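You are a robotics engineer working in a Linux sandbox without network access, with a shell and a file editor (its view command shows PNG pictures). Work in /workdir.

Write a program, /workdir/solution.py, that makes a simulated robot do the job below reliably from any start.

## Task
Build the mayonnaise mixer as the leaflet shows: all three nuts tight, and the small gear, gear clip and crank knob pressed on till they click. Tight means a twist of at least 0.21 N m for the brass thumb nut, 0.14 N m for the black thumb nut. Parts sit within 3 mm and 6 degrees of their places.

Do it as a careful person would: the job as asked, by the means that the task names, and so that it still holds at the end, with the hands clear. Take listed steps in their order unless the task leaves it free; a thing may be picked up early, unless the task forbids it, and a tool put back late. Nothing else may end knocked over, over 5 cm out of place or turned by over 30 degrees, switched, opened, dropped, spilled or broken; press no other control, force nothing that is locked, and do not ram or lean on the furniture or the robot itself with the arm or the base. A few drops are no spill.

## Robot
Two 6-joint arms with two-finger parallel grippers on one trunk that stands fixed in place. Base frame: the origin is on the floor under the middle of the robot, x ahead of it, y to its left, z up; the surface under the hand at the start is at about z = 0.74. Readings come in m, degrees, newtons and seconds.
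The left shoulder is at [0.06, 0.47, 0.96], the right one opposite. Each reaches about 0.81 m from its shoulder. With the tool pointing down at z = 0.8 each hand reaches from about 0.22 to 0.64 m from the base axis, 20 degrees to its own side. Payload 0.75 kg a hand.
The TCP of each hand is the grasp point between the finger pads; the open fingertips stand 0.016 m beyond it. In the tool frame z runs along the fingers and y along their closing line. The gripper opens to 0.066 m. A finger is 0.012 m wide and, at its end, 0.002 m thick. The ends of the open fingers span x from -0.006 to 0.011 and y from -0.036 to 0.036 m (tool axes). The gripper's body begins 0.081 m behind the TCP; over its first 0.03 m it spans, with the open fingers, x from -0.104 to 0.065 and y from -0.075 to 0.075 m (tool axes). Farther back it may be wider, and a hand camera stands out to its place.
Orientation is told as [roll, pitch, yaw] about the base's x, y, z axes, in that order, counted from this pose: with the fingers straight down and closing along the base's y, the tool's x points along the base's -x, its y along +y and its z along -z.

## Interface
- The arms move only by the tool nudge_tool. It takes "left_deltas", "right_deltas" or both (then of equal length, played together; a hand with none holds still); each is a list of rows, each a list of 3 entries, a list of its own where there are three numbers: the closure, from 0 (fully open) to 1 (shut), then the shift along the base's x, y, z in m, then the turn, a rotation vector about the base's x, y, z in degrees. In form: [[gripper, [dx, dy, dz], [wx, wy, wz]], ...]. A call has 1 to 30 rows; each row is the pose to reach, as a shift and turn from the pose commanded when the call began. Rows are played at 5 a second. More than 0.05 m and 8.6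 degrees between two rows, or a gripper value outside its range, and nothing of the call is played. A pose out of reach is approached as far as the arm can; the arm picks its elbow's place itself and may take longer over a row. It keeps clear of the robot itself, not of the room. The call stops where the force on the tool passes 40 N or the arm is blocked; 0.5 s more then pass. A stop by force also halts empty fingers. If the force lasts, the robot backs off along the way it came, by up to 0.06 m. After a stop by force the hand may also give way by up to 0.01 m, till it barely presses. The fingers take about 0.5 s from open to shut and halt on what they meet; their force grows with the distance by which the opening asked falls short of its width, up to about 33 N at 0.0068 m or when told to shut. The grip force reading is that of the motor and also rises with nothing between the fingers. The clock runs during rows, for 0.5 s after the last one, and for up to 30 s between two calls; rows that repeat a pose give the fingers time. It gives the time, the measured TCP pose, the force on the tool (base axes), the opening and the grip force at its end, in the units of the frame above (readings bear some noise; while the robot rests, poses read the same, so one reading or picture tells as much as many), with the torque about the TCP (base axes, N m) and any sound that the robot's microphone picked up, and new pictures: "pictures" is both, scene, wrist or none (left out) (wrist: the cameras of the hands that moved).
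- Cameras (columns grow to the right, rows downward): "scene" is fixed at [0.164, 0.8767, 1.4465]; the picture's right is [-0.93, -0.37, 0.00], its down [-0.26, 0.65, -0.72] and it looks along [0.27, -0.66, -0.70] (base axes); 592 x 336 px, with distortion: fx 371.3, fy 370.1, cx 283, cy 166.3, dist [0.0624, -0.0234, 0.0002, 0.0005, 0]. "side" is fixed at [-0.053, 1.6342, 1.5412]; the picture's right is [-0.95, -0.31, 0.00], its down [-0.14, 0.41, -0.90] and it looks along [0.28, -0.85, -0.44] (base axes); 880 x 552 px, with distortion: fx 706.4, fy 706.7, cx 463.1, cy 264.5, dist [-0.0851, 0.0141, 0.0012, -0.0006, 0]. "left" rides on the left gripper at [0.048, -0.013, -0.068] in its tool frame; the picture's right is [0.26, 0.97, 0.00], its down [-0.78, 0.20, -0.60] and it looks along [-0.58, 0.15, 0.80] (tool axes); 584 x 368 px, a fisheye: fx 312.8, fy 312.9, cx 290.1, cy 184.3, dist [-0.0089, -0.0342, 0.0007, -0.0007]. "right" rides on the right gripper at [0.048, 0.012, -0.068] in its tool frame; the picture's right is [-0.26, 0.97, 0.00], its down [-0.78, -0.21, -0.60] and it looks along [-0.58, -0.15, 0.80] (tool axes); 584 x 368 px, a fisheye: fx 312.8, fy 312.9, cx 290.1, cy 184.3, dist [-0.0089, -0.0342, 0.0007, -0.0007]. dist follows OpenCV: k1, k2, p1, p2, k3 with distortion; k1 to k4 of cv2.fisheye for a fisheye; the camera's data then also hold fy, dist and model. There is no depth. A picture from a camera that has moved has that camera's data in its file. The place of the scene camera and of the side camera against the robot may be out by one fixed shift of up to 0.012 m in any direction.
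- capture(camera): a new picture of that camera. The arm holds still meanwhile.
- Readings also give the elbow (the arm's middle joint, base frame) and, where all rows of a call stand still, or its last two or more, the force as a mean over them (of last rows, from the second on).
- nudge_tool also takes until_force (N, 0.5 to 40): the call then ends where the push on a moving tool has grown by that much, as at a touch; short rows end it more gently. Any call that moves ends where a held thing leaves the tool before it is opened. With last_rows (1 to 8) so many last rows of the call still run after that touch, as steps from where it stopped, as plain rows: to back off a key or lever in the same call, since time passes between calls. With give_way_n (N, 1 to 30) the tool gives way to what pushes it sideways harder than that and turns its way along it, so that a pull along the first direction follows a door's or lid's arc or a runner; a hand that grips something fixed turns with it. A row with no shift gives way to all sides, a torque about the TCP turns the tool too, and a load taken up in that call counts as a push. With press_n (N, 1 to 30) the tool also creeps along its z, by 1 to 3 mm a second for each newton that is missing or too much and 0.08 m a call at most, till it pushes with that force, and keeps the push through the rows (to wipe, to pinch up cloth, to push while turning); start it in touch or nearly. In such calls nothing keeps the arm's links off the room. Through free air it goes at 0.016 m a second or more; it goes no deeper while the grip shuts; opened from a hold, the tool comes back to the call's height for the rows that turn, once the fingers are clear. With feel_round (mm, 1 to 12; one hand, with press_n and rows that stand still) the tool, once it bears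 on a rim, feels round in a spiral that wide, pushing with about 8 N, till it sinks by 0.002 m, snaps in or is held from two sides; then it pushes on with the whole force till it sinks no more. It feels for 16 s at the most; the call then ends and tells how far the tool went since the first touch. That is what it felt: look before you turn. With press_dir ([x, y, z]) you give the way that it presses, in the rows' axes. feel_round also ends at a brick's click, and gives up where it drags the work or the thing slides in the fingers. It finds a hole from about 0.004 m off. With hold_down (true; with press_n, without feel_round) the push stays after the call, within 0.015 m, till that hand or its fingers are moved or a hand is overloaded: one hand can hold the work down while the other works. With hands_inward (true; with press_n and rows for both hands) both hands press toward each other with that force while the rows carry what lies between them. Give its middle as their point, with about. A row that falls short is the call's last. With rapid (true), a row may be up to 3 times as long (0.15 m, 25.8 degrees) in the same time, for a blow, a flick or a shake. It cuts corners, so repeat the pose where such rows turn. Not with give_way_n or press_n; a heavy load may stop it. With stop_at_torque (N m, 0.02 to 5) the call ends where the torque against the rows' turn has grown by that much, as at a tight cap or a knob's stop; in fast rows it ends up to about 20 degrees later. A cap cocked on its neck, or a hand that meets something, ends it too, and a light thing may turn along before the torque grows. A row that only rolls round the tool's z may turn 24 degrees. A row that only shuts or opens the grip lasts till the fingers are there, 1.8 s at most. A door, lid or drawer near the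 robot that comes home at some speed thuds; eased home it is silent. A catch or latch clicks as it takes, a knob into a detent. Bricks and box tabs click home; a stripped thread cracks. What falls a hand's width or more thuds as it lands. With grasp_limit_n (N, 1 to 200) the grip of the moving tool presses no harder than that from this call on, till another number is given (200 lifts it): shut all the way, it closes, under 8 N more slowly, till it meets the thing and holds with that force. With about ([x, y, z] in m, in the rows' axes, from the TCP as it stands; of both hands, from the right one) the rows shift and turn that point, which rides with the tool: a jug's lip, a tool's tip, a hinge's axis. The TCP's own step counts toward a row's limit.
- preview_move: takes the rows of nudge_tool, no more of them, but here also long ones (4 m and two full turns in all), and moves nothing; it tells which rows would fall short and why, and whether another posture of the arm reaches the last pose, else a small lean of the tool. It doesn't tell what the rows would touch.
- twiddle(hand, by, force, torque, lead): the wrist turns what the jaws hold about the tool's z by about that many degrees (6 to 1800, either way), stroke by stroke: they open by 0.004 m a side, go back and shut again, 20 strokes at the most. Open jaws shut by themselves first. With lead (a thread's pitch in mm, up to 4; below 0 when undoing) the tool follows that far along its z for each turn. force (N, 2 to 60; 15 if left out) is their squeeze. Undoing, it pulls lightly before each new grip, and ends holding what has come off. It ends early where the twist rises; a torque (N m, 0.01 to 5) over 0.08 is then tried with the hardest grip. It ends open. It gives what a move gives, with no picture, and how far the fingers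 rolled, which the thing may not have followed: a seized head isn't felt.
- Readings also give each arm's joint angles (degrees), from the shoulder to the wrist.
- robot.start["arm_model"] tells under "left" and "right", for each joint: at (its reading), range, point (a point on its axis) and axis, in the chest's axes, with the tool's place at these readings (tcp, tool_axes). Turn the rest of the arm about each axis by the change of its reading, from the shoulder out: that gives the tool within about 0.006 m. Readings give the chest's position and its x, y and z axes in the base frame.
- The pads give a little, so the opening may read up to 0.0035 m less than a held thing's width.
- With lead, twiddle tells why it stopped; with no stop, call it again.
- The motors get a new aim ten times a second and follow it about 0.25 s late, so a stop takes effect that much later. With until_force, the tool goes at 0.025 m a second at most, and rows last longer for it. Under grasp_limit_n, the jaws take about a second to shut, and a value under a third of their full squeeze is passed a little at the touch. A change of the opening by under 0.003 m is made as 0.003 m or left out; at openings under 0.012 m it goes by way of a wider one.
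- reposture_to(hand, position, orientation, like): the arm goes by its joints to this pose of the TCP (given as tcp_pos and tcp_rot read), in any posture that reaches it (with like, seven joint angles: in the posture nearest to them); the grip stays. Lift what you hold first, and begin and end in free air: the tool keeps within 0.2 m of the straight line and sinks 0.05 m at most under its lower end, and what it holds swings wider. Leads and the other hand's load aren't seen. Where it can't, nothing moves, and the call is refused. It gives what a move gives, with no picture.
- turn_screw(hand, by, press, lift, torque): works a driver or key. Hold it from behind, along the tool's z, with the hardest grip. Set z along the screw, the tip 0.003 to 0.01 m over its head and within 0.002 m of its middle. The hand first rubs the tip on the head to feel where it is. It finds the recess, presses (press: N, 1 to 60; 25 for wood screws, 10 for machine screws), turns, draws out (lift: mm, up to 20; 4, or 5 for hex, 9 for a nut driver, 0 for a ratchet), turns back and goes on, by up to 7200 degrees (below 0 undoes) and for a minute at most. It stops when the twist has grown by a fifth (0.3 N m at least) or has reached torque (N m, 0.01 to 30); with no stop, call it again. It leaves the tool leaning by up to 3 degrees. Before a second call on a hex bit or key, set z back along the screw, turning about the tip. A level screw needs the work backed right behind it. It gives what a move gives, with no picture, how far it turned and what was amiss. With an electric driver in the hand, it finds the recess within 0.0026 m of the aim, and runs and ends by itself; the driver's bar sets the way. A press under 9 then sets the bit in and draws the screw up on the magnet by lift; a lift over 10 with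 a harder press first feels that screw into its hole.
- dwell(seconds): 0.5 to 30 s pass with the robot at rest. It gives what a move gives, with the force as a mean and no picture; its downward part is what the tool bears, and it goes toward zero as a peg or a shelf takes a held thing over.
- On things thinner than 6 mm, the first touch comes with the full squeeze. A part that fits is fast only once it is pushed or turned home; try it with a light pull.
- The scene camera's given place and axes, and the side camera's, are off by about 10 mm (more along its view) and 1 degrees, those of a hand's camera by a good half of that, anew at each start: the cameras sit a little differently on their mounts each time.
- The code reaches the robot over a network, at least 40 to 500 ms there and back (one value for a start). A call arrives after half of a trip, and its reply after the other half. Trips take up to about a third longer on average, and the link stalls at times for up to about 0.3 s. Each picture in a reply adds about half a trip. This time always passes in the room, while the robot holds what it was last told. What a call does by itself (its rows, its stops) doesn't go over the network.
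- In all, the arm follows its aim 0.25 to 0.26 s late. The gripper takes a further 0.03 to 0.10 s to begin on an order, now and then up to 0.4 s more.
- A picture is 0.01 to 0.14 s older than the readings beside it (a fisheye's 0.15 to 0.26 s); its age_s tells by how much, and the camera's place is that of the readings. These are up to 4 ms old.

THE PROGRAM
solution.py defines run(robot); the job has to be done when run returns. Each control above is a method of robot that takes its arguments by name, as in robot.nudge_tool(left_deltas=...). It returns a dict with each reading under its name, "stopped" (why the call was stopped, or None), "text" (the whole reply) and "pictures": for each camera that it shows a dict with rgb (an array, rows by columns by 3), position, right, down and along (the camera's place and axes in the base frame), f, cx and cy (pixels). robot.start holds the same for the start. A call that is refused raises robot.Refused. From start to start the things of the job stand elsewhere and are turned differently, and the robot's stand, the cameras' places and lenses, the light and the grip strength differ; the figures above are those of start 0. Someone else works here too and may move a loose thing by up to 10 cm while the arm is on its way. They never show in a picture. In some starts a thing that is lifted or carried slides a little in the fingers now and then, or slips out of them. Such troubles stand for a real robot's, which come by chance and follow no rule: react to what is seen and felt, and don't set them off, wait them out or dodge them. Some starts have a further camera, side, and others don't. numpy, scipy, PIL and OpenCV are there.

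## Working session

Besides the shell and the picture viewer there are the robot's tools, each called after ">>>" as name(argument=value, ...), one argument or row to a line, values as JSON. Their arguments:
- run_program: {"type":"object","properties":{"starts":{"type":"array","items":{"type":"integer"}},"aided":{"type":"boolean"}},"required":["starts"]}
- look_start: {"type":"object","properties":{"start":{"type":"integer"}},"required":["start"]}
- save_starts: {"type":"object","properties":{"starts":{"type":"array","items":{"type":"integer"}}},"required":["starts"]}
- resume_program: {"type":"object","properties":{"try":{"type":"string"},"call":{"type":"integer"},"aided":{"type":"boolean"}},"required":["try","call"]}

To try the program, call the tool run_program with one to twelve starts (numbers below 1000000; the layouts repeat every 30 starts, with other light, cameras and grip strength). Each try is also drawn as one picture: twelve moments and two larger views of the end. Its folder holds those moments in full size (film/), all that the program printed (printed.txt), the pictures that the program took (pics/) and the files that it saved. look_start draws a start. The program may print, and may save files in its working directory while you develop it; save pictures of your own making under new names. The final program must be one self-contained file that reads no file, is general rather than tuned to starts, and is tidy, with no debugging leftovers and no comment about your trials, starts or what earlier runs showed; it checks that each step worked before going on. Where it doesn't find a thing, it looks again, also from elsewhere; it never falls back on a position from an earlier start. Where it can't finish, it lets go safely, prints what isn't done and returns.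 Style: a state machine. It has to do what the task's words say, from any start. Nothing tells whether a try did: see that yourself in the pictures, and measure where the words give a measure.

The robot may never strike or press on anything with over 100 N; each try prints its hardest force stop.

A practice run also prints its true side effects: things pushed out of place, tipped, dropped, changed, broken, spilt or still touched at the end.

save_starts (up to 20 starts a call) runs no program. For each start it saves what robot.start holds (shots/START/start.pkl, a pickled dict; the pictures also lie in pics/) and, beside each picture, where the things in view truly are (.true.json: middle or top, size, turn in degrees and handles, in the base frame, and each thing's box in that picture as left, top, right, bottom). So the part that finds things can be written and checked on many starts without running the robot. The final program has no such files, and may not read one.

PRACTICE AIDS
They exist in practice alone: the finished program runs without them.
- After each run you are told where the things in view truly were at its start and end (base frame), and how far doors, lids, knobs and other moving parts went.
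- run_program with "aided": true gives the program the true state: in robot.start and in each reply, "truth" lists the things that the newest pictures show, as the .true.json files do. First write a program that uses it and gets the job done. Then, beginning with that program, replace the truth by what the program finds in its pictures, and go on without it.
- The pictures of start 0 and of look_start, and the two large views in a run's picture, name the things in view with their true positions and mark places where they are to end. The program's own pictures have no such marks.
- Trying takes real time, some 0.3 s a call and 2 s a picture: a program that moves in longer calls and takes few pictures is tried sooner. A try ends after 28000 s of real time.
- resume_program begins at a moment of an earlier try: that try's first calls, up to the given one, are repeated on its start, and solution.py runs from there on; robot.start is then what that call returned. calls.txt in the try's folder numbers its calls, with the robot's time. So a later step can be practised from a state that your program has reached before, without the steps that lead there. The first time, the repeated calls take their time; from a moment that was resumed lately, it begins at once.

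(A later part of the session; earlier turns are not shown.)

```bash
cd /workdir && cat src/40_arm.py src/50_planning.py
```

```text
# ----------------------------------------------------------------------------
# The arms: kinematics, their errors as the pictures show them, and moves that allow for the joints' friction.
# ----------------------------------------------------------------------------
SIDE = {'left': 1, 'right': -1}
UPPER_ARM, FOREARM, HAND, CRANK = np.hypot(300, 60), 300.0, 200.0, np.degrees(np.arctan2(60, 300))
FLANGE = spin(1, 90)
LOWEST, HIGHEST = np.array([-120, -80, 27, -165, 14, -170]), np.array([120, 66, 160, 165, 122, 170])
PLAY = np.array([0.29, 0.07, 0.18, 0.12, 0.13, 0.25])    # how far a joint trails its command,
DRAG = np.array([0, 0.08, 0.057, 0, 0, 0])    # and how much further for the weight that it bears
SAG = np.array([0, 0.145, 0.096, 0.3, 0.3, 0])
STIFFNESS = np.array([1.6, 5.3, 4.3, 1.5, 1.6, 0.54])    # N m for each degree


def joint_frames(q):
    """The frames after each of the six joints, and the tool's, from the shoulder."""
    frames = [spin(2, q[..., 0])]
    frames.append(frames[-1] @ spin(1, q[..., 1] + CRANK))
    frames.append(frames[-1] @ shift(z=UPPER_ARM) @ spin(1, q[..., 2] - CRANK - 90))
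    frames.append(frames[-1] @ shift(x=FOREARM) @ spin(0, q[..., 3]))
    frames.append(frames[-1] @ spin(1, q[..., 4]))
    frames.append(frames[-1] @ spin(0, q[..., 5]))
    return frames + [frames[-1] @ shift(x=HAND) @ FLANGE]


def joints_for(T):
    """The joint angles for tool poses told from the shoulder. Out of reach, the elbow comes out straight."""
    way = apply(T, -HAND * Z)
    far = np.clip(np.linalg.norm(way, axis=-1), 50, UPPER_ARM + FOREARM - 1e-6)
    bend = 180 - np.degrees(np.arccos((UPPER_ARM ** 2 + FOREARM ** 2 - far ** 2) / (2 * UPPER_ARM * FOREARM)))
    lift = np.degrees(np.arccos((UPPER_ARM ** 2 + far ** 2 - FOREARM ** 2) / (2 * UPPER_ARM * far)))
    arm = [heading(way), angle(way, Z) - lift - CRANK, bend + CRANK]
    M = inv(spin(2, arm[0]) @ spin(1, arm[1] + arm[2] - 90)) @ T @ inv(FLANGE)
    wrist = [np.arctan2(M[..., 1, 0], -M[..., 2, 0]), np.arccos(np.clip(M[..., 0, 0], -1, 1)), np.arctan2(M[..., 0, 1], M[..., 0, 2])]
    return np.stack(arm + [np.degrees(a) for a in wrist], -1)


def jacobian(q, point=(0, 0, 0)):
    """For a degree of each joint: the shift of a point that rides with the tool, and the turn."""
    frames = np.array(joint_frames(q))
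    axes = frames[np.arange(6), :3, (2, 1, 1, 0, 1, 0)]
    return np.column_stack([np.radians(np.cross(axes, apply(frames[6], point) - frames[:6, :3, 3])), axes]).T


def command_for(q, side):
    """The command that brings the joints to q from that side."""
    lever = jacobian(q, (0, 0, -160))[2]
    return q + SAG * lever + side * (PLAY + DRAG * np.abs(lever))


class Hand:
    def __init__(self, robot, name, origin):
        self.robot, self.name = robot, name
        self.shoulder = 1000 * (np.array(robot.start['chest position']) + robot.start['arm_model'][name]['point'][1])
        self.read(robot.start)
        self.told_mount = inv(pose(self.shoulder) @ joint_frames(self.reading)[-1]) @ View(robot.start['pictures'][name]).pose
        # The shoulder's place, the joints' offsets, and the shift and turn of the camera on its mount.
        self.expected = np.r_[self.shoulder - origin, np.zeros(12)]
        self.doubt = np.array([25, 25, 15, 2, 2, 2, 3, 3, 3, 5, 5, 5, 0.5, 0.5, 0.5])
        self.errors = self.expected.copy()
        self.sightings = []
        self.side = np.zeros(6)    # the way that each joint last went
        self.lead = command_for(self.joints, self.side) - self.joints    # how far its command is ahead of it
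        self.closure = 0.0
        self.load = None    # the shape in the fingers, and its pose in the tool frame

    def read(self, reply):
        self.reply = reply
        axes = Rotation.from_euler('xyz', reply[self.name + '_tcp_rot'], degrees=True).as_matrix() @ np.diag([-1, 1, -1])
        T = pose(1000 * np.array(reply[self.name + '_tcp_pos']) - self.shoulder, axes)
        sign = -SIDE[self.name]
        q = np.delete(reply[self.name + '_joint angles'], 2) * (sign, 1, 1, sign, 1, sign)
        J = jacobian(q)
        self.reading = q + np.linalg.solve(J.T @ J + np.eye(6), J.T @ twist(T, joint_frames(q)[-1]))
        self.opening = 1000 * reply[self.name + '_opening']

    @property
    def joints(self):
        return self.reading + self.errors[3:9]

    @property
    def mount(self):
        return pose(self.errors[9:12]) @ turn(self.errors[12:], self.told_mount[:3, 3]) @ self.told_mount

    @property
    def tool(self):
        return self.tool_at(self.joints)

    def tool_at(self, q):
        return pose(self.errors[:3]) @ joint_frames(q)[-1]

    def joints_for(self, T):
        return joints_for(pose(-self.errors[:3]) @ T)

    def margin(self, q):
        """How many degrees the joints have to spare; below zero where the arm can't take that posture."""
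        q = q - self.errors[3:9] * (1, 1, 0, 1, 1, 1)
        spare = np.minimum(q - LOWEST, HIGHEST - q)
        spare[..., 2] -= max(self.errors[5], 0)
        return spare.min(-1)

    def learn(self):
        """Finds the errors that best explain where the camera was seen to be."""
        trust = np.ones(len(self.sightings))
        for _ in range(4):
            normal = np.diag(self.doubt ** -2.0)
            pull = normal @ (self.expected - self.errors)
            for k, (reading, camera, spread) in enumerate(self.sightings):
                q, mount = reading + self.errors[3:9], self.mount
                tool = self.tool_at(q)
                J = np.column_stack([np.eye(6, 3), jacobian(q, mount[:3, 3]), np.kron(np.eye(2), tool[:3, :3])])
                miss, weight = twist(camera, tool @ mount), np.linalg.inv(spread)
                normal += trust[k] * J.T @ weight @ J
                pull += trust[k] * J.T @ weight @ miss
                trust[k] = 1 / (1 + miss @ weight @ miss / 25) if _ else 1
            self.errors = self.errors + np.linalg.solve(normal, pull)

    def follow(self, path, rest=0, push=0.0, touching=False, **options):
        """Goes through the joint angles of the path, leading each joint by its play and by the push. In free air,
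        where the arm comes to rest tells how far off its command is. Gives the last reply."""
        begin = here = self.joints
        side, aims = self.side, [here + self.lead]
        for q, extra in zip(path, np.broadcast_to(push, np.shape(path))):
            goes = np.abs(q - here) > 0.04
            here, side = np.where(goes, q, here), np.where(goes, np.sign(q - here), side)
            aims.append(command_for(here, side) + extra)
        poses = list(joint_frames(np.array(aims) - self.errors[3:9])[-1])
        rows = poses[:1]
        for A, B in zip(poses, poses[1:]):
            count = int(np.ceil(max(np.divide(gap(A, B), (49, 8.4))) / (3 if options.get('rapid') else 1) + 1e-9))
            rows += [blend(A, B, (k + 1) / count) for k in range(count)]
        rows += rows[-1:] * rest
        while len(rows) > 1:
            last = len(rows) <= 31
            count = len(rows) - 1 if last else min(30, len(rows) - 5)
            self.nudge([twist(T, rows[0]) for T in rows[1:count + 1]], **{k: v for k, v in options.items() if last or k != 'pictures'})
            if self.reply['stopped'] or self.fell_short:
                self.forget_command()
                return self.reply
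            rows = rows[count:]
        trust = 0.0 if touching else 0.6 if np.abs(here - begin).max() < 8 else 1.0
        self.side, self.lead = side, aims[-1] + trust * (command_for(self.joints, side) - aims[-1]) - self.joints
        return self.reply

    def forget_command(self):
        self.side = np.zeros(6)
        self.lead = command_for(self.joints, self.side) - self.joints

    def nudge(self, steps, **options):
        rows = [[self.closure, [float(a) / 1000 for a in step[:3]], [float(a) for a in step[3:]]] for step in steps]
        before = self.reading
        self.read(self.robot.nudge_tool(**{self.name + '_deltas': rows}, **options))
        self.lead = self.lead + before - self.reading
        return self.reply

    @property
    def fell_short(self):
        return any('out of reach' in key for key in self.reply)

    def set_opening(self, width):
        self.closure = float(np.clip(1 - width / FULL_OPENING, 0, 1))

    def swing_through(self, corners, speed=1.0, **options):
        """Goes by the joints through these postures, starting and ending gently."""
        corners = np.array([self.joints, *corners])
        fine = np.concatenate([np.linspace(a, b, 12, endpoint=False) for a, b in zip(corners, corners[1:])] + [corners[-1:]])
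        poses = self.tool_at(fine)
        steps = twist(poses[1:], poses[:-1])
        cost = np.maximum(np.linalg.norm(steps[:, :3], axis=1) / 38, np.linalg.norm(steps[:, 3:], axis=1) / 7.5) / speed
        done = np.r_[0, np.cumsum(cost + 1e-6)]
        pace = np.ones(int(np.ceil(done[-1] + 1.2)))
        pace[[0, -1]] = 0.4
        marks = np.cumsum(pace) / pace.sum() * done[-1]
        return self.follow(np.column_stack([np.interp(marks, done, joint) for joint in fine.T]), **options)

    def straight_to(self, T, step=12.0, **options):
        begin = self.tool
        count = int(np.ceil(max(np.divide(gap(begin, T), (step, 4))) + 1e-9))
        return self.follow(self.joints_for(np.array([blend(begin, T, (k + 1) / count) for k in range(count)])), **options)

    def wrist_step(self, point, aside, roll=(0, 0, 0)):
        """The joints' steps that shift a point of the tool a little sideways, by the light wrist joints mostly."""
        weights = np.array([1, 1, 0.3, 0.4, 0.4, 1.5])
        J = weights[:, None] * jacobian(self.joints, point)
        goal = weights * np.concatenate([aside, np.broadcast_to(roll, np.shape(aside))], -1)
        return goal @ J @ np.linalg.inv(J.T @ J + np.diag([300, 3000, 600, 0.1, 0.1, 0.1]))

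    def steer(self, T, point, step=3.0, **options):
        """Takes a point of the tool to where the pose T has it. The wrist makes up for a small miss sideways."""
        miss = twist(T @ pose(point), self.tool @ pose(point))
        if norm(miss[:2]) > 3.5 or norm(miss[3:]) > 2:
            return self.straight_to(T, step, **options)
        aside = self.wrist_step(point, miss[:3] * (1, 1, 0), miss[3:])
        fall = miss[2] - jacobian(self.joints, point)[2] @ aside
        shares = np.linspace(0, 1, 2 + int(abs(fall) / step))[1:]
        return self.follow(self.joints_for(shift(z=shares * fall * (abs(fall) > 0.7)) @ self.tool) + aside, **options)

    def settle(self, T, point, within=0.7, tries=3):
        """Steers till the point is in its place."""
        for _ in range(tries):
            miss = apply(T, point) - apply(self.tool, point)
            if norm(miss[:2]) < within and abs(miss[2]) < 1.8:
                break
            self.steer(shift(z=-miss[2] * (abs(miss[2]) < 1.8)) @ T, point)

    def bearing(self, force, point):
        """How far the joints' commands have to lead for a point of the tool to bear down with that force."""
        return -np.degrees(jacobian(self.joints, point)[2]) * force / 1000 / STIFFNESS

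    def view(self, picture=None):
        """The hand camera's picture, with the camera's true pose."""
        view = View(picture or self.robot.capture(camera=self.name)['pictures'][self.name])
        view.pose = self.tool @ self.mount
        view.blockers = [(finger_shape(self.opening), inv(self.mount))]
        if self.load:
            view.blockers.append((self.load[0], inv(self.mount) @ self.load[1]))
        return view


# ----------------------------------------------------------------------------
# Planning: clearance, ways through free air, and places to look from.
# ----------------------------------------------------------------------------
GAZE = unit([0, -0.24, 1])    # where a thing is best seen in a hand camera: just beyond the fingertips
STANDOFF = 42.0    # how far behind its grip the tool takes a last look
LEAST_ACCESS = 0.75


class Trouble(Exception):
    """A step can't be done the way it was tried."""


def distances(points, obstacles, far):
    """How far each point is from the (shape, pose) obstacles, up to a limit."""
    free = np.full(len(points), float(far))
    x, y, z = points.T.copy()
    for shape, T in obstacles if len(points) else ():
        skin = apply(T, shape.skin)
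        low, high = skin.min(0) - far, skin.max(0) + far
        near = np.flatnonzero((z < high[2]) & (y > low[1]) & (y < high[1]) & (x > low[0]) & (x < high[0]))
        if len(near):
            free[near] = np.minimum(free[near], shape.distance(apply(inv(T), points[near])))
    return free


def clearance(poses, points, obstacles, far=60.0):
    """For each pose of the points: how far they stay from the obstacles, beyond the room that they need."""
    free = distances(apply(poses, points[:, :3]).reshape(-1, 3), obstacles, far)
    return (free.reshape(len(poses), len(points)) - points[:, 3]).min(1)


def moving_points(hand):
    points = gripper_points(max(hand.opening, FULL_OPENING * (1 - hand.closure)))
    if hand.load:
        points = np.vstack([points, np.pad(apply(hand.load[1], hand.load[0].skin), ((0, 0), (0, 1)))])
    return points


def travel(hand, q, obstacles, room=20.0, **options):
    """Goes to a posture through free air, in an arch as high as it has to be."""
    points, begin = moving_points(hand), hand.joints
    best = None
    for rise in (0, 6, 12, 20, 30, 42):
        up = np.array([0, -rise, 0, 0, 0, 0])
        corners = [begin + 0.04 * (q - begin) + up, q + 0.04 * (begin - q) + up, q] if rise else [q]
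        fine = np.concatenate([np.linspace(a, b, 2 + int(np.abs(b - a).max() / 2.5)) for a, b in zip([begin] + corners, corners)])
        poses = hand.tool_at(fine)
        free = clearance(poses, points, obstacles)
        need = np.minimum.reduce([np.full(len(fine), room)] + [
            free[end] - 2 + 0.25 * np.linalg.norm(poses[:, :3, 3] - poses[end, :3, 3], axis=1) for end in (0, -1)])
        spare = (free - need).min()
        if best is None or spare > best[0]:
            best = spare, corners
        if spare > 0:
            break
    reply = hand.swing_through(best[1], **options)
    if reply['stopped'] or hand.fell_short:
        raise Trouble(f'the {hand.name} arm did not get through ({reply["stopped"] or "out of reach"})')
    return reply


def lookouts(hand, point, distance, obstacles, room=15.0):
    """The postures from which the hand's camera sees the point: joints, and the direction from point to camera."""
    way, lean, roll = grid(np.arange(0, 360, 30), np.arange(5, 66, 10), np.arange(0, 360, 20))
    frames = pose(point) @ spin(2, way) @ spin(1, lean) @ shift(z=distance)
    tools = frames @ spin(2, roll) @ swing(GAZE, -Z) @ inv(hand.mount)
    q = hand.joints_for(tools)
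    ok = hand.margin(q) > 3
    ok[ok] = clearance(tools[ok], moving_points(hand), obstacles) > room
    return q[ok], frames[ok, :3, 2]


def effort(hand, q, begin=None):
    """About the seconds that it takes to get to each posture."""
    return np.linalg.norm((q - (hand.joints if begin is None else begin)) * (1.3, 1.3, 1, 0.8, 0.8, 0.8), axis=-1) / 37


def look_from(hand, q, obstacles):
    return hand.view(travel(hand, q, obstacles, rest=2, pictures='wrist')['pictures'][hand.name])


def access(hand, tools, opening, rise, obstacles, care=1.0):
    """For each tool pose, what it costs to come and go there: with open fingers along the tool, and from above.
    A stretched arm moves less exactly, which counts as much as the care."""
    stations = np.stack([tools @ shift(z=-back) for back in (0, 10, 24, STANDOFF)] + [shift(z=rise) @ tools], 1)
    q = hand.joints_for(stations)
    spare = hand.margin(q).min(1)
    cost = np.where((spare > 0) & (np.ptp(q, axis=1).max(1) < 50), 3 / (2 + np.abs(spare)), np.inf)
    points, free = gripper_points(opening), np.full(len(tools), np.inf)
    for k in range(4):
        ok = np.isfinite(cost)
        free[ok] = np.minimum(free[ok], clearance(stations[ok, k], points, obstacles, 14.0) - 0.5 * k)
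        cost[free < 0.3] = np.inf
    stretch = (np.maximum(70 - q[:, 0, 2], 0) / 26) ** 2
    return cost + 3 / (0.7 + np.clip(free, 0, 4)) + (q[:, 0, 3] / 150) ** 2 + (q[:, 0, 5] / 300) ** 2 + care * stretch


@dataclass
class Move:
    """How a part is to be taken and where it is to go."""
    cost: float
    hand: Hand
    grip: Grip
    spin: np.ndarray    # of the grip about the part's axis
    goal: np.ndarray


def plan_move(hands, part, begin, goals, rises, around_begin, around_goal, limit=np.inf):
    """The best way for one hand to carry the part from its pose to one of the goals, or None."""
    best = None
    for grip in sorted(part.grips, key=lambda grip: grip.cost):
        for hand in hands:
            if grip.cost + LEAST_ACCESS * 2 >= limit:
                return best
            ends = access(hand, goals @ grip.pose, grip.opening, rises[1], around_goal)
            if grip.cost + LEAST_ACCESS + ends.min() >= limit:
                continue
            starts = access(hand, begin @ part.spins @ grip.pose, grip.opening, rises[0], around_begin, 0.5)
            if grip.cost + starts.min() + ends.min() < limit:
                limit = grip.cost + starts.min() + ends.min()
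                best = Move(limit, hand, grip, part.spins[starts.argmin()], goals[ends.argmin()])
    return best
```

```bash
cd /workdir && cat src/60_calibration.py src/65_finding.py
```

```text
# ----------------------------------------------------------------------------
# Finding the mixer, and measuring the arms against it.
# ----------------------------------------------------------------------------
TABLE_HEIGHT = 740.0
SIGHTING_NOISE = np.diag(np.square([0.3, 0.3, 0.3, 0.06, 0.06, 0.06]))


def teal_middle(view, height):
    """The middle of the largest teal patch, taken to lie at that height."""
    r, g, b = np.moveaxis(view.smooth, 2, 0)
    teal = (g > 1.35 * r + 8) & (b > 1.25 * r + 6) & (b < 1.25 * g) & (g < 1.45 * b)
    count, labels, stats, _ = cv2.connectedComponentsWithStats(cv2.morphologyEx(teal.astype(np.uint8), cv2.MORPH_OPEN, np.ones((3, 3))))
    if count < 2 or stats[1:, 4].max() < 150:
        return None
    largest = view.at_height(np.argwhere(labels == 1 + stats[1:, 4].argmax())[:, ::-1], height)
    points = view.at_height(np.argwhere(labels > 0)[:, ::-1], height)
    points = points[np.linalg.norm(points - np.median(largest, 0), axis=1) < 190]
    return np.percentile(points, (4, 96), axis=0).mean(0)


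def find_mixer(robot):
    """The mixer's origin in the robot's frame, roughly."""
    for camera in ('scene', 'side', 'left', 'right'):
        if camera in robot.start['pictures']:
            view = View(robot.start['pictures'][camera])
            middle = teal_middle(view, TABLE_HEIGHT - TABLE_TOP + BASE_TOP)
            if middle is not None:
                guess = pose(middle - (20, 0, BASE_TOP))
                found = slide_shape(view, FIXTURE, guess, 35)[1]
                return view.at_height(view.project(found[:3, 3]), guess[2, 3])
    raise Trouble('the mixer base is nowhere to be seen')


def measure_fingers(hand, view, wide):
    """The camera's mount as the fingers' edges show it, and the score of the fit."""
    placed, blockers = view.pose, view.blockers
    view.pose, view.blockers = hand.told_mount, []
    shape, known = blockers[0][0], hand.told_mount @ inv(hand.mount)
    starts = [known] + (list(shift(*grid((-7, 0, 7), (-7, 0, 7)))) if wide else [])
    fit = max((fit_shape([view], shape, np.eye(4), [5, 5, 5, 0.5, 0.5, 0.5], 14 if wide else 5, start=T) for T in starts),
              key=lambda f: f.score)
    view.pose, view.blockers = placed, blockers
    return fit.score, twist(inv(fit.pose) @ hand.told_mount, hand.told_mount)


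def sight_mixer(hand, view, shape, others=(), wide=False):
    """Fits the fixed shape to the picture and tells the hand where its camera was. False if it isn't seen."""
    eye, tool = view.pose[:3, 3], hand.tool
    doubt = [30, 30, 30, 8, 8, 8] if wide else [3, 3, 3, 1, 1, 1]
    fit = fit_shape([view], shape, np.eye(4), doubt, 10 if wide else 4, others, pivot=eye)
    if wide and fit.score < 0.55:
        matches = [slide_shape(view, shape, turn(roll * tool[:3, 2] + pitch * tool[:3, 1], tool[:3, 3]), 75)
                   for roll, pitch in zip(*grid(range(-12, 13, 3), (-4, 0, 4)))]
        fits = [fit_shape([view], shape, T, doubt, 10, pivot=eye) for _, T in sorted(matches, key=lambda m: -m[0])[:4]]
        fit = max(fits + [fit], key=lambda f: f.score)
    note('sight', fit.score, fit.count, twist(inv(fit.pose) @ view.pose, view.pose))
    if fit.score < 0.4 or fit.count < 80:
        return False
    hand.sightings.append((hand.reading, inv(fit.pose) @ view.pose, 4 * fit.spread + SIGHTING_NOISE))
    hand.learn()
    view.pose = inv(fit.pose) @ view.pose
    return True


def calibrate(hand, obstacles):
    """Looks at the base from postures that tell most about the arm's errors."""
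    q = np.vstack([lookouts(hand, (10, 30 * SIDE[hand.name], 40), distance, obstacles, 38)[0] for distance in (230, 300, 380)])
    q = q[clearance(shift(z=-35) @ hand.tool_at(q), moving_points(hand), obstacles) > 34]
    q = q[::1 + len(q) // 400]
    slopes = np.array([np.column_stack([np.eye(6, 3), jacobian(a, hand.mount[:3, 3]), np.kron(np.eye(2), hand.tool_at(a)[:3, :3])]) for a in q])
    news = np.swapaxes(slopes, 1, 2) @ np.linalg.inv(2 * SIGHTING_NOISE) @ slopes
    known, fingers = np.diag(hand.doubt ** -2.0), []
    for _ in range(18):
        gain = np.linalg.slogdet(known + news)[1]
        choice = np.argmax(gain - 0.45 * effort(hand, q))
        view = look_from(hand, q[choice], obstacles)
        fingers.append(measure_fingers(hand, view, wide=sum(score > 0.7 for score, _ in fingers) < 2))
        best = max(score for score, _ in fingers)
        if best > 0.55:
            hand.expected[9:] = np.median([error for score, error in fingers if score > best - 0.15], 0)
            hand.doubt[9:] = (0.4, 0.4, 0.4, 0.3, 0.3, 0.3)
            hand.learn()
        view = hand.view(hand.reply['pictures'][hand.name])
        if sight_mixer(hand, view, FIXTURE, wide=True):
            known = known + news[choice]
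        note(hand.name, 'calibration', len(hand.sightings), fingers[-1][0], hand.errors)
        q, news = np.delete(q, choice, 0), np.delete(news, choice, 0)
        if len(hand.sightings) >= 10:
            return
    raise Trouble(f'the {hand.name} camera did not find the base often enough')


def park(hand, obstacles):
    travel(hand, np.array([-15.0 * SIDE[hand.name], -35, 105, 0, 95, 0]), obstacles)


# ----------------------------------------------------------------------------
# Finding the parts: their colours tell where to try, and their edges how they lie.
# ----------------------------------------------------------------------------
CLOTH_TINT = (0.42, -0.68)


def off_tray(at):
    return np.maximum(np.abs(at[..., 0] + 20) - 150, np.abs(at[..., 1]) - 400)


def ground_at(at):
    return np.where(off_tray(at) > 0, TABLE_TOP, 0.0)


def grounds(part, at):
    """The heights of the surfaces that the part may rest on about there. The deck has blocks under it."""
    return {float(ground_at(at + 25 * way)) for way in (X, Y, -X, -Y)} | ({12.0} if part.name == 'deck' else set())


def above_ground(part, T):
    """How far the part's lowest point is from the nearest surface that it may rest on."""
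    return min((apply(T, part.shape.skin)[:, 2].min() - z for z in grounds(part, apply(T, part.middle))), key=abs)


def tint_of(colours, cast):
    logs = np.log(colours + 6.0)
    return logs[..., ::2] - logs[..., 1:2] - cast


def likeness(tints, tint):
    """From 0 to 1. A colour may be paler or deeper than told, but its hue has to fit."""
    off, depth = tints - tint, norm(tint)
    along = off @ unit(tint)
    return np.exp(-0.5 * ((along / (0.055 + 0.3 * depth)) ** 2 + ((off ** 2).sum(-1) - along ** 2) / (0.055 + 0.07 * depth) ** 2))


def in_sight(view, points, others=()):
    ok = view.inside(view.project(points))
    ok[ok] = ~hidden_in(view, points[ok], others)
    return ok


def colour_cast(views):
    """The tint that the white table has in these pictures."""
    spots = np.column_stack(grid(np.arange(-200, 160, 10), np.arange(-560, 560, 10), [TABLE_TOP]))
    spots = spots[off_tray(spots) > 15]
    colours = np.concatenate([view.sample(view.project(spots)[None])[0][in_sight(view, spots)] for view in views])
    return np.median(tint_of(colours, 0), 0)


class Chart:
    """What several pictures show at each spot just over the tray and the table."""
    STEP = 2.5

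    def __init__(self, views, low, high):
        self.views = views
        self.spots = np.stack(np.meshgrid(*(np.arange(a, b, self.STEP) for a, b in zip(low, high)), [0.0], indexing='ij'), -1)[:, :, 0]
        self.spots[..., 2] = ground_at(self.spots) + 9
        self.layers = []
        for view in views:
            way = view.pose[:3, 3] - self.spots
            weight = (250 * way[..., 2] / (way ** 2).sum(-1)) ** 4
            seen = np.linalg.norm(way[..., :2], axis=-1) < 1.1 * way[..., 2]
            seen[seen] = in_sight(view, self.spots[seen], [(BASE, np.eye(4))])
            small = view.reduced(0.5)
            around = cv2.morphologyEx(small.smooth, cv2.MORPH_CLOSE, cv2.getStructuringElement(cv2.MORPH_ELLIPSE, (17, 17)))
            here, around = (small.sample(small.project(self.spots), image)[seen] for image in (small.smooth, around))
            darker = np.log((around[:, 1] + 6) / (here[:, 1] + 6))
            on_tray = off_tray(self.spots - way * self.spots[..., 2:] / way[..., 2:])[seen] < -3
            self.layers.append((seen, weight[seen], tint_of(here, view.cast), np.maximum(1 - np.exp(-(darker / 0.55) ** 2), on_tray)))

    def share(self, tint):
        """For each spot, the share of the pictures that have that tint there. The bare table doesn't count as grey."""
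        total, weights = np.zeros(self.spots.shape[:2]), np.full(self.spots.shape[:2], 0.03)
        for seen, weight, tints, not_table in self.layers:
            total[seen] += weight * likeness(tints, tint) * (not_table if norm(tint) < 0.2 else 1)
            weights[seen] += weight
        return total / weights

    def free(self, others, margin=4):
        """The spots that none of the (shape, pose) pairs covers."""
        spots = self.spots.reshape(-1, 3)
        return np.all([distances(spots + up * Z, others, margin + 1) > margin for up in (-5, 7)], 0).reshape(self.spots.shape[:2])

    def blobs(self, part, count, others):
        """The spots that look most like the part's top. Shadows are grey too, so a grey spot has to stand out
        on all sides."""
        inner, outer = (np.linalg.norm((points - part.middle)[:, :2], axis=1) for points in (part.core, part.shape.skin))
        inner, outer = inner.min() - 3, outer.max()
        steps = np.arange(-int(outer / self.STEP) - 5, int(outer / self.STEP) + 6) * self.STEP
        offsets = np.stack(np.meshgrid(steps, steps), -1)
        out = np.abs(np.linalg.norm(offsets, axis=-1) - (inner + outer) / 2) - (outer - inner) / 2
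        sectors = [(out > 4) & (out < 12) & (np.abs(wrap(heading(offsets) - way)) < 25) for way in range(0, 360, 30)]
        share = self.share(part.tint or GREY) * self.free(others)
        on, *beside = (cv2.filter2D(share, -1, area / area.sum()) for area in [out < 0] + sectors)
        heat = on - 0.8 * (np.max(beside, 0) if part.tint == GREY else np.mean(beside, 0))
        peaks = (heat == cv2.dilate(heat, np.ones((len(steps) * 2 // 3,) * 2))) & (heat > max(0.01, 0.15 * heat.max()))
        return self.spots[peaks][np.argsort(-heat[peaks])[:count]]

    def cloth(self, others):
        """The shape of the heap of cloth, or None."""
        cloth = (self.share(CLOTH_TINT) > 0.3) & self.free(others, 12)
        count, labels, stats, _ = cv2.connectedComponentsWithStats(cv2.morphologyEx(cloth.astype(np.uint8), cv2.MORPH_CLOSE, np.ones((5, 5))))
        if count < 2 or stats[1:, 4].max() * self.STEP ** 2 < 5000:
            return None
        spots = self.spots[labels == 1 + stats[1:, 4].argmax()]
        rim = spots[(spots @ spin(2, np.arange(0, 360, 20))[:, :3, 0].T).argmax(0)] - spots.mean(0)
        return Shape().hull(spots.mean(0) + np.vstack([0.95 * rim - 9 * Z, 0.85 * rim + 15 * Z, 0.5 * rim + 55 * Z]))


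def attitudes(part, tilts, period):
    """The turns that the part may rest in, so close together that its outline moves by a few millimetres."""
    phases = np.arange(0, period, min(period / 3, 5)) if period else [0]
    return [spin(2, way) @ spin(1, tilt) @ spin(2, phase - way) for tilt in tilts for phase in phases
            for way in np.linspace(0, 360, max(1, int(np.sin(np.radians(tilt)) * part.size * 0.6)), endpoint=False)]


def best_views(views, at, size, others, count=2):
    """The pictures that show most of what is round a spot, and from nearest."""
    points = at + size * np.column_stack(grid(*[(-0.5, 0, 0.5)] * 2, (0, 0.3)))
    worth = [in_sight(view, points, others).mean() ** 2 / norm(view.pose[:3, 3] - at) ** 2 for view in views]
    return [views[k] for k in np.argsort(worth)[::-1][:count]]


def rough_poses(views, part, at, radius, turns, others):
    """For each turn of a part that rests near a spot: how well its outline matches at best, and its pose then."""
    grain = 3.0 if part.size > 200 else 0.85
    coarse = [view.reduced(min(1.0, norm(view.pose[:3, 3] - at) / view.focal[0] / grain)) for view in views]
    others = in_the_way(views, part.shape, pose(at), others)
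    steps = np.linspace(-radius, radius, 2 * int(radius / grain / 1.2) + 1)
    spots = np.column_stack([*grid(at[0] + steps, at[1] + steps), np.zeros(len(steps) ** 2)])
    level = np.mean([apply(R, part.shape.edges[:, :3])[:, 2].mean() - apply(R, part.shape.skin)[:, 2].min() for R in turns[::5]])
    matches = []
    for ground in grounds(part, at):
        spots[:, 2] = ground + level
        slides = [view.project(spots) - view.project(spots[len(spots) // 2]) for view in coarse]
        reaches = [int(np.abs(slide).max()) + 1 for slide in slides]
        cells = [tuple(np.round(slide + reach).astype(int).T[::-1]) for slide, reach in zip(slides, reaches)]
        for R in turns:
            lying = R @ pose(-part.middle)
            lying = shift(z=-level - apply(lying, part.shape.skin)[:, 2].min()) @ lying
            total, weight = np.zeros(len(spots)), 0.1
            for view, reach, cell in zip(coarse, reaches, cells):
                match, share = match_map(view, part.shape, pose(spots[len(spots) // 2]) @ lying, reach, others)
                total, weight = total + share * match[cell], weight + share
            matches.append((total.max() / weight, pose(spots[total.argmax()]) @ lying))
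    return matches


def refit(views, part, guess, others, off=2.0, tilt=3.0, reach=6.0):
    doubt = [off, off, off, tilt, tilt, tilt if part.period else 0.1]
    return fit_shape(views, part.shape, guess, doubt, reach, others, pivot=part.middle)


def colour_fits(views, part, T, others):
    """How much of the part at that pose has the part's colour."""
    points = apply(T, part.core)
    fits = np.concatenate([likeness(tint_of(view.sample(view.project(points)[None])[0], view.cast), part.tint)[in_sight(view, points, others)]
                           for view in views])
    return float(fits.mean()) if len(fits) else 0.0


def turned_to_pin(views, gear, T, others):
    """The large gear's pose, turned so that its pin is where the pictures show something that isn't red."""
    poses = T @ spin(2, np.arange(0, 360, 11.25))
    pins = apply(poses, np.column_stack(grid(CRANK_PIN[0] + np.array([-2, 0, 2]), (-2, 0, 2), (14, 17, 20))))
    pale = [(1 - likeness(tint_of(view.sample(view.project(pins)), view.cast), gear.tint))
            * in_sight(view, pins, list(others) + [(Shape().tube(11.8, 10, 22), T)]) for view in views]
    return poses[np.sum(pale, (0, 2)).argmax()]


def best_fit(views, part, matches, others, count=5):
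    """Fits the best of the rough poses. Its score is then that of edges and colour together."""
    fits = []
    for _, T in sorted(matches, key=lambda match: -match[0])[:count]:
        near = best_views(views, apply(T, part.middle), 0.6 * part.size, others)
        fit = refit(near, part, T, others, 3.0, 7.0, 14.0 if part.size > 200 else 8.0)
        if part.name == 'large gear':
            fit = refit(near, part, turned_to_pin(near, part, fit.pose, others), others)
        fit.score *= np.exp(-(max(abs(above_ground(part, fit.pose)) - 3, 0) / 10) ** 2)
        if part.tint:
            fit.score *= min(1.0, colour_fits(near, part, fit.pose, others) / 0.5)
        fits.append(fit)
    return max(fits, key=lambda fit: fit.score)


def search_near(views, part, at, radius, others, tilts=None):
    turns = attitudes(part, tilts or part.tilts, 11.25 if part.name == 'large gear' else part.period)
    return rough_poses(best_views(views, at, 0.6 * part.size, others), part, at, radius, turns, others)


def search_chart(chart, part, count, others):
    """The part's likely fits in the chart, best first. The search ends once so many of them are beyond doubt."""
    fits = []
    for at in chart.blobs(part, 8, [pair for pair in others if pair[0] not in STANDS]):
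        matches = search_near(chart.views, part, at, min(8 + 0.2 * part.size, 45), others)
        if part.size > 140:
            matches = search_near(chart.views, part, apply(max(matches, key=lambda match: match[0])[1], part.middle), 10, others)
        fits = apart(fits + [best_fit(chart.views, part, matches, others)], part)
        if part.tint != GREY and sum(fit.score > 0.45 for fit in fits) >= count:
            break
    return fits


def apart(fits, part):
    """The fits from best to worst, without those that overlap a better one."""
    kept = []
    for fit in sorted(fits, key=lambda fit: -fit.score):
        if not overlaps(part, fit.pose, [(part.shape, other.pose) for other in kept]):
            kept.append(fit)
    return kept


def overlaps(part, T, others):
    return (distances(apply(T, part.core), others, 1.0) < -0.5).mean() > 0.15


def find_leaflet(views):
    """The leaflet's pose, or None if it isn't behind the tray."""
    spots = np.column_stack(grid((195, 245, 295), np.arange(-300, 40, 50), [30]))
    matches = [match for at in spots for match in rough_poses(best_views(views, at, 100, ()), LEAFLET, at, 28, spin(2, np.arange(-20, 21, 4)), ())]
    fit = best_fit(views, LEAFLET, matches, ())
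    note('leaflet', fit.score, fit.pose[:3, 3], heading(fit.pose[:3, 0]))
    return fit.pose if fit.score > 0.3 else None
```

```bash
cd /workdir && cat src/70_handling.py src/80_assembly.py
```

```text
# ----------------------------------------------------------------------------
# What a hand does with a part.
# ----------------------------------------------------------------------------
def work_fingers(hand, width, **options):
    hand.set_opening(width)
    return hand.nudge([np.zeros(6)], **options)


def go_straight(hand, T, step=12.0, **options):
    reply = hand.straight_to(T, step, **options)
    if reply['stopped'] or hand.fell_short:
        raise Trouble(f'the {hand.name} hand did not get through ({reply["stopped"] or "out of reach"})')
    return reply


def squared(held, grip):
    """The pose of a part in the tool frame once the pads have centred it and set it square."""
    touch = apply(held, grip.touch)
    closing = held[:3, :3] @ grip.pose[:3, 1]
    return shift(y=-touch[1]) @ swing(closing, Y, touch) @ held


def measure_load(hand, view, part, grip, slack=1.0):
    """Fits the held part to the picture."""
    view, held = copy(view), hand.load[1]
    view.pose, view.blockers = hand.mount, view.blockers[:1]
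    doubt = np.array([1.0, 0.3, 1.0, 1.0, 3.0, 1.5]) * slack
    return fit_shape([view], part.shape, held, doubt, min(8 * slack, 24), pivot=grip.touch, axes=held[:3, :3].T)


def height_over(hand, goal):
    """How far the held part is above its goal."""
    return float((hand.tool @ hand.load[1])[2, 3] - goal[2, 3])


def tool_for(hand, goal, above=0.0):
    return shift(z=above) @ goal @ inv(hand.load[1])


def bear_down(hand, goal, force, circle=0.0, **options):
    """Pushes the held part straight down from the height where it is. It goes round its goal in a widening
    spiral meanwhile if a radius is given."""
    tip = hand.load[1][:3, 3]
    miss = (goal[:3, 3] - apply(hand.tool, tip)) * (1, 1, 0)
    turns = np.linspace(0, 3, 22) if circle else np.zeros(1)
    spiral = circle * np.sqrt(turns / 3)[:, None] * spin(2, 360 * turns)[:, :3, 0]
    path = hand.joints + hand.wrist_step(tip, miss + np.vstack([[np.zeros(3)] * 2, spiral, [np.zeros(3)]]))
    hand.side[1] = 1
    ramp = np.minimum(np.arange(1, len(path) + 1) / 3, 1)[:, None]
    return hand.follow(path, push=ramp * hand.bearing(force, tip), touching=True, **options)


def slide_on(hand, goal, depth):
    """Lowers the held part onto its peg or into its hole. False if it stays on the rim."""
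    tip = hand.load[1][:3, 3]
    hand.steer(tool_for(hand, goal, depth + 3.5), tip)
    hand.settle(tool_for(hand, goal, depth + 3), tip)
    note('aimed', twist(hand.tool @ hand.load[1], goal))
    hand.steer(tool_for(hand, goal, max(depth - 4.5, -0.5)), tip, 2.0, touching=True)
    for circle in (0, 2, 3.5, 5, None):
        note('entering', circle, height_over(hand, goal) - depth, twist(hand.tool @ hand.load[1], goal)[:2])
        if height_over(hand, goal) < max(depth - 3.3, 1.3):
            return True
        if circle is not None:
            bear_down(hand, goal, 4.5, circle)
    return False


def push_home(hand, goal):
    """Takes a part that has entered its place down to its seat. False if it stops short."""
    tip = hand.load[1][:3, 3]
    if height_over(hand, goal) > 3:
        along = shift(z=-height_over(hand, goal)) @ hand.tool
        hand.steer(blend(along, tool_for(hand, goal), 0.3), tip, 3.0, touching=True)
    for force, circle in ((3, 0), (6, 1.5), (9, 2.5), (None, None)):
        note('seating', force, twist(hand.tool @ hand.load[1], goal))
        if height_over(hand, goal) < 1.0:
            return True
        if force:
            bear_down(hand, goal, force, circle)
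    return height_over(hand, goal) < 2.0


def ease(hand):
    """Takes the push off."""
    hand.follow([hand.joints], touching=True)


def longest_stroke(hand, centre, G, opening, obstacles):
    """The widest clockwise sweep about the z axis of a pose that the arm can make with the tool at G in it:
    where it begins, and how many degrees it has."""
    ways = -np.arange(0, 360, 5)
    tools = centre @ spin(2, ways) @ G
    q = hand.joints_for(tools)
    ok = (hand.margin(q) > 2) & (q[:, 2] > 38) & (q[:, 4] > 22)
    ok[ok] = clearance(tools[ok], gripper_points(opening), obstacles, 14.0) > 1.5
    goes_on = np.tile(ok & np.roll(ok, -1) & (np.abs(np.roll(q, -1, 0) - q).max(1) < 16), 2)
    lengths = [np.argmin(goes_on[k:]) for k in range(len(ways))]
    return ways[np.argmax(lengths)], 5 * max(lengths)


def sweep(hand, centre, G, begin, end, sink=0.0, pace=7.8, **options):
    """Turns the tool about the z axis of a pose, from one way to another, while it sinks."""
    shares = np.linspace(0, 1, 2 + int(abs(end - begin) / pace))[1:]
    return hand.follow(hand.joints_for(shift(z=-sink * shares) @ centre @ spin(2, begin + (end - begin) * shares) @ G), **options)


# ----------------------------------------------------------------------------
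# The job, as a state machine: each state is a method that gives the next one.
# ----------------------------------------------------------------------------
PITCH, THREAD = 1.25, 7.5
TWISTS = {'brass nut': (22, 0.25), 'black nut': (18, 0.18)}


@dataclass(eq=False)
class Thing:
    """One of the kit's parts, and its step in the leaflet."""
    part: Part
    parent: object    # the thing that it sits on; None for the base
    seat: np.ndarray    # its pose on that thing
    depth: float    # how far it slides on or in
    joint: str = 'rest'
    pose: np.ndarray = None
    done: bool = False

    @property
    def place(self):
        return self.seat if self.parent is None else self.parent.pose @ self.seat


def kit():
    """The things in the order of the leaflet's steps."""
    def thing(name, parent, at, depth, joint='rest'):
        things.append(Thing(PARTS[name], parent, pose(at), depth, joint))
        return things[-1]
    things = []
    jar = thing('jar', None, (0, 0, BASE_TOP), 5)
    thing('beater', jar, (0, 0, 5), 20.5)
    thing('collar', jar, (0, 0, 68), 7)
    deck = thing('deck', None, (0, 0, POST_TOP), 23)
    for at in POSTS[:2]:
        thing('brass nut', None, (*at, POST_TOP + 10), 11.1, 'screw')
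    thing('small gear', deck, (0, 0, 10.5), 15.5, 'press')
    thing('middle gear', deck, (33.1, 0, 10), 18)
    thing('clip', deck, (33.1, 0, 20), 8, 'press')
    crank = thing('large gear', deck, (93.8, 0, 10), 32)
    thing('black nut', deck, (93.8, 0, 32), 10, 'screw')
    thing('knob', crank, (*CRANK_PIN, 10), 11.6, 'press')
    cups = [thing(name, deck, (-28, y, -1.3), 11.1) for name, y in (('oil dripper', 24), ('lemon dripper', -24))]
    for cup in cups:
        thing('needle', cup, (0, 0, 7), 47)
    return things


class Assembly:
    def __init__(self, robot):
        self.robot = robot
        self.things = kit()
        self.thing = self.move = self.hand = None

    def run(self, state):
        while state:
            note('STATE', state.__name__, self.thing and self.thing.part.name)
            checkpoint((self, state.__name__), state.__name__)
            state = state()

    def shapes(self, *but):
        return [(thing.part.shape, thing.pose) for thing in self.things if thing.pose is not None and thing not in but]

    def obstacles(self, *but):
        return self.furniture + self.shapes(*but)

    def hiders(self, *but):
        return [(shape, np.eye(4)) for shape in (BASE, *STANDS)] + self.shapes(*but)

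    def use(self, hand):
        """Makes room for that hand."""
        if self.hand not in (None, hand):
            park(self.hand, self.obstacles())
        self.hand = hand

    def get_ready(self):
        origin = find_mixer(self.robot)
        self.hands = [Hand(self.robot, name, origin) for name in SIDE]
        self.furniture = furniture(-origin) + [(Shape().box(-230, 200, -700, 750, 0, 110), np.eye(4))]
        self.hand = self.hands[1]
        for hand in self.hands:
            self.use(hand)
            calibrate(hand, self.obstacles())
        self.furniture = furniture(np.mean([hand.errors[:3] - hand.shoulder for hand in self.hands], 0))
        return self.survey

    def choose_part(self):
        self.thing = next((thing for thing in self.things if not thing.done), None)
        return self.look_at_part if self.thing else self.finish

    def look_at(self, at, distance, count=1, steepness=0.85, but=None):
        """Pictures of a spot from several sides, as near to that distance as a hand can get."""
        obstacles, hiders = self.obstacles(), self.hiders(but)
        for further in (0, 45, 105, 180):
            for hand in sorted(self.hands, key=lambda hand: norm(hand.errors[:2] - at[:2]) - 120 * (hand is self.hand)):
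                q, sides = lookouts(hand, at, distance + further, obstacles)
                if len(q) < 20:
                    continue
                self.use(hand)
                hidden = np.any([shape.hides(apply(inv(T), at + 200 * sides), apply(inv(T), at)) for shape, T in hiders], 0)
                views, cost = [], 5 * np.abs(sides[:, 2] - steepness) + 4 * hidden
                for _ in range(count):
                    choice = np.argmin(cost + 0.3 * effort(hand, q))
                    views.append(look_from(hand, q[choice], obstacles))
                    cost += 3 * np.maximum(0, 1 - angle(sides, sides[choice]) / 45)
                return views
        return []

    def sweep_table(self):
        """Pictures of the tray and of the table round it."""
        rows = np.linspace(-480, 540, 9)[::-SIDE[self.hand.name]]
        return [view for k, y in enumerate(rows) for x in (-100, 110)[::(-1) ** k]
                for view in self.look_at(np.array([x, y, 0]), 260, steepness=1.0)]

    def look_at_part(self):
        thing, part = self.thing, self.thing.part
        at = self.spot(thing)
        self.views = self.look_at(at, 125 + 0.43 * part.size, 2, but=thing)
        fit = self.find(thing, self.views)
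        note('found', fit.score, fit.count, apply(fit.pose, part.middle) - self.spot(thing), angle(fit.pose[:3, 2], Z))
        thing.pose = fit.pose
        return self.plan_grip

    def plan_grip(self):
        thing, part = self.thing, self.thing.part
        place = thing.place
        self.move = plan_move(self.hands, part, thing.pose, place @ part.spins, (30, thing.depth + 15),
                              self.obstacles(), self.obstacles(thing) + [(part.shape, place)])
        if not self.move:
            raise Trouble(f'there is no way to take the {part.name}')
        note('plan', self.move.hand.name, self.move.cost, 'lean', angle(self.move.grip.pose[:3, 2], -Z), self.move.grip.touch, self.move.grip.opening)
        return self.take_part

    def take_part(self):
        thing, part, hand, grip = self.thing, self.thing.part, self.move.hand, self.move.grip
        self.use(hand)
        hand.set_opening(grip.opening)
        tool = thing.pose @ self.move.spin @ grip.pose
        view = look_from(hand, hand.joints_for(tool @ shift(z=-STANDOFF)), self.obstacles())
        fit = refit([view], part, thing.pose, self.hiders(thing), 1.5, 1.5)
        note('last look', fit.score, fit.count, twist(fit.pose @ pose(grip.touch), thing.pose @ pose(grip.touch)))
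        if fit.score < 0.3:
            return self.look_at_part
        thing.pose = fit.pose @ self.move.spin
        tool = thing.pose @ grip.pose
        go_straight(hand, tool @ shift(z=-20))
        hand.settle(tool @ shift(z=-20), (0, 0, 10), 1.2, 2)
        go_straight(hand, tool, 6)
        hand.settle(tool, (0, 0, 10), 1.5, 2)
        note('at grip', twist(np.eye(4), inv(hand.tool) @ tool))
        work_fingers(hand, 0)
        note('gripped', hand.opening, grip.width, twist(np.eye(4), inv(hand.tool) @ tool), hand.reply[hand.name + '_grasp_force'])
        hand.load = part.shape, squared(inv(hand.tool) @ thing.pose, grip)
        thing.pose = None
        view = hand.view(go_straight(hand, shift(z=32) @ hand.tool, 8, rest=2, pictures='wrist')['pictures'][hand.name])
        fit = measure_load(hand, view, part, grip, 2)
        note('in hand', fit.score, fit.count, hand.opening, twist(fit.pose @ pose(grip.touch), hand.load[1] @ pose(grip.touch)))
        hand.load = part.shape, fit.pose
        return self.carry_part

    def carry_part(self):
        thing, part, hand, grip = self.thing, self.thing.part, self.hand, self.move.grip
        goals = thing.place @ part.spins
        cost = access(hand, goals @ inv(hand.load[1]), grip.opening, thing.depth + 15, self.obstacles())
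        goal = goals[cost.argmin()] if np.isfinite(cost.min()) else self.move.goal
        over = tool_for(hand, goal, thing.depth + 12)
        travel(hand, hand.joints_for(shift(z=(45 if part.name == 'collar' else 12)) @ over), self.obstacles())
        view = hand.view(go_straight(hand, over, 8, rest=2, pictures='wrist')['pictures'][hand.name])
        fit = measure_load(hand, view, part, grip)
        note('in hand', fit.score, fit.count, hand.opening, twist(fit.pose @ pose(grip.touch), hand.load[1] @ pose(grip.touch)))
        hand.load = part.shape, fit.pose
        view = hand.view(hand.reply['pictures'][hand.name])
        shape, T = (thing.parent.part.shape, thing.parent.pose) if thing.parent else (BASE, np.eye(4))
        fit = fit_shape([view], shape, T, [1, 1, 1, 0.3, 0.3, 0.3], 6, [pair for pair in self.hiders() if pair[0] is not shape], pivot=apply(inv(T), goal[:3, 3]))
        note('parent', fit.score, fit.count, twist(fit.pose @ inv(T) @ goal, goal))
        self.goal = fit.pose @ inv(T) @ goal
        return self.fit_part

    def fit_part(self):
        thing, hand, goal = self.thing, self.hand, self.goal
        if not slide_on(hand, goal, thing.depth):
            raise Trouble(f'the {thing.part.name} does not go on')
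        return {'rest': self.seat_part, 'press': self.press_part, 'screw': self.start_nut}[thing.joint]

    def seat_part(self):
        thing, hand, goal = self.thing, self.hand, self.goal
        home = push_home(hand, goal)
        note('home', home, hand.view() and self.truth_of(thing))
        ease(hand)
        return self.let_go

    def press_part(self):
        thing, hand, goal = self.thing, self.hand, self.goal
        for force in (4, 8, 12, 16, 20):
            reply = bear_down(hand, goal, force, rest=3)
            note('press', force, twist(hand.tool @ hand.load[1], goal), reply[hand.name + '_contact_force'], brief(reply), hand.view() and self.truth_of(thing))
        ease(hand)
        return self.let_go

    def start_nut(self):
        thing, hand, goal = self.thing, self.hand, self.goal
        centre = shift(z=height_over(hand, goal)) @ goal
        G = inv(hand.load[1])
        begin, length = longest_stroke(hand, centre, G, self.move.grip.width, self.obstacles(thing))
        self.turned = float(np.clip(length - begin % 360, 0, 180))
        note('first stroke', begin, length, self.turned, height_over(hand, goal))
        if self.turned:
            sweep(hand, centre, G, 0, -self.turned, PITCH * self.turned / 360, touching=True, push=hand.bearing(2, hand.load[1][:3, 3]))
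        thing.pose = shift(z=THREAD - PITCH * self.turned / 360) @ goal
        ease(hand)
        work_fingers(hand, self.move.grip.opening)
        hand.load = None
        go_straight(hand, hand.tool @ shift(z=-STANDOFF))
        return self.turn_nut

    def turn_nut(self):
        thing, part = self.thing, self.thing.part
        obstacles = self.obstacles(thing)
        hand, grip, (begin, length) = max(
            ((hand, grip, longest_stroke(hand, thing.pose, grip.pose, grip.opening, obstacles))
             for hand in self.hands for grip in part.grips if grip.opening > grip.width + 10),
            key=lambda way: way[2][1] - 60 * way[1].cost + 20 * (way[0] is self.hand))
        note('strokes', hand.name, angle(grip.pose[:3, 2], -Z), length)
        self.use(hand)
        hand.set_opening(grip.opening)
        centre = thing.pose
        view = look_from(hand, hand.joints_for(centre @ spin(2, begin) @ grip.pose @ shift(z=-STANDOFF)), self.obstacles())
        fit = refit([view], part, centre, self.hiders(thing), 1.0, 0.5)
        note('nut', fit.score, twist(fit.pose, centre))
        centre = pose((*fit.pose[:2, 3], centre[2, 3]), centre[:3, :3])
        go_straight(hand, centre @ spin(2, begin) @ grip.pose, 6)
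        squeeze, torque = TWISTS[part.name]
        while self.turned < 2700:
            hand.settle(centre @ spin(2, begin) @ grip.pose, (0, 0, 10), 1.2, 2)
            work_fingers(hand, 0, grasp_limit_n=squeeze)
            reply = sweep(hand, centre, grip.pose, begin, begin - length, PITCH * length / 360, touching=True, stop_at_torque=torque)
            turned = wrap(begin - length / 2 - heading((inv(centre) @ hand.tool @ inv(grip.pose))[:3, 0])) + length / 2
            self.turned += turned
            centre = shift(z=-PITCH * turned / 360) @ centre
            note('stroke', turned, self.turned, twist(hand.tool, centre @ spin(2, begin - turned) @ grip.pose)[:3], reply[hand.name + '_torque'], hand.opening, brief(reply))
            work_fingers(hand, grip.opening, grasp_limit_n=200)
            if reply['stopped'] and self.turned > 1700:
                break
            sweep(hand, centre, grip.pose, begin - turned, begin, pace=16, rapid=True)
        self.goal = thing.place
        self.move.grip = grip
        return self.let_go

    def let_go(self):
        thing, hand = self.thing, self.hand
        thing.pose = self.goal
        work_fingers(hand, self.move.grip.opening)
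        hand.load = None
        view = hand.view(go_straight(hand, hand.tool @ shift(z=-STANDOFF), 10, rest=2, pictures='wrist')['pictures'][hand.name])
        fit = refit([view], thing.part, thing.pose, self.hiders(thing), 2, 2)
        note('placed', fit.score, twist(fit.pose, self.goal), self.truth_of(thing))
        thing.pose = thing.place @ spin(2, heading(self.goal[:3, 0]) - heading(thing.place[:3, 0]))
        thing.done = True
        return self.choose_part

    def finish(self):
        park(self.hand, self.obstacles())
```

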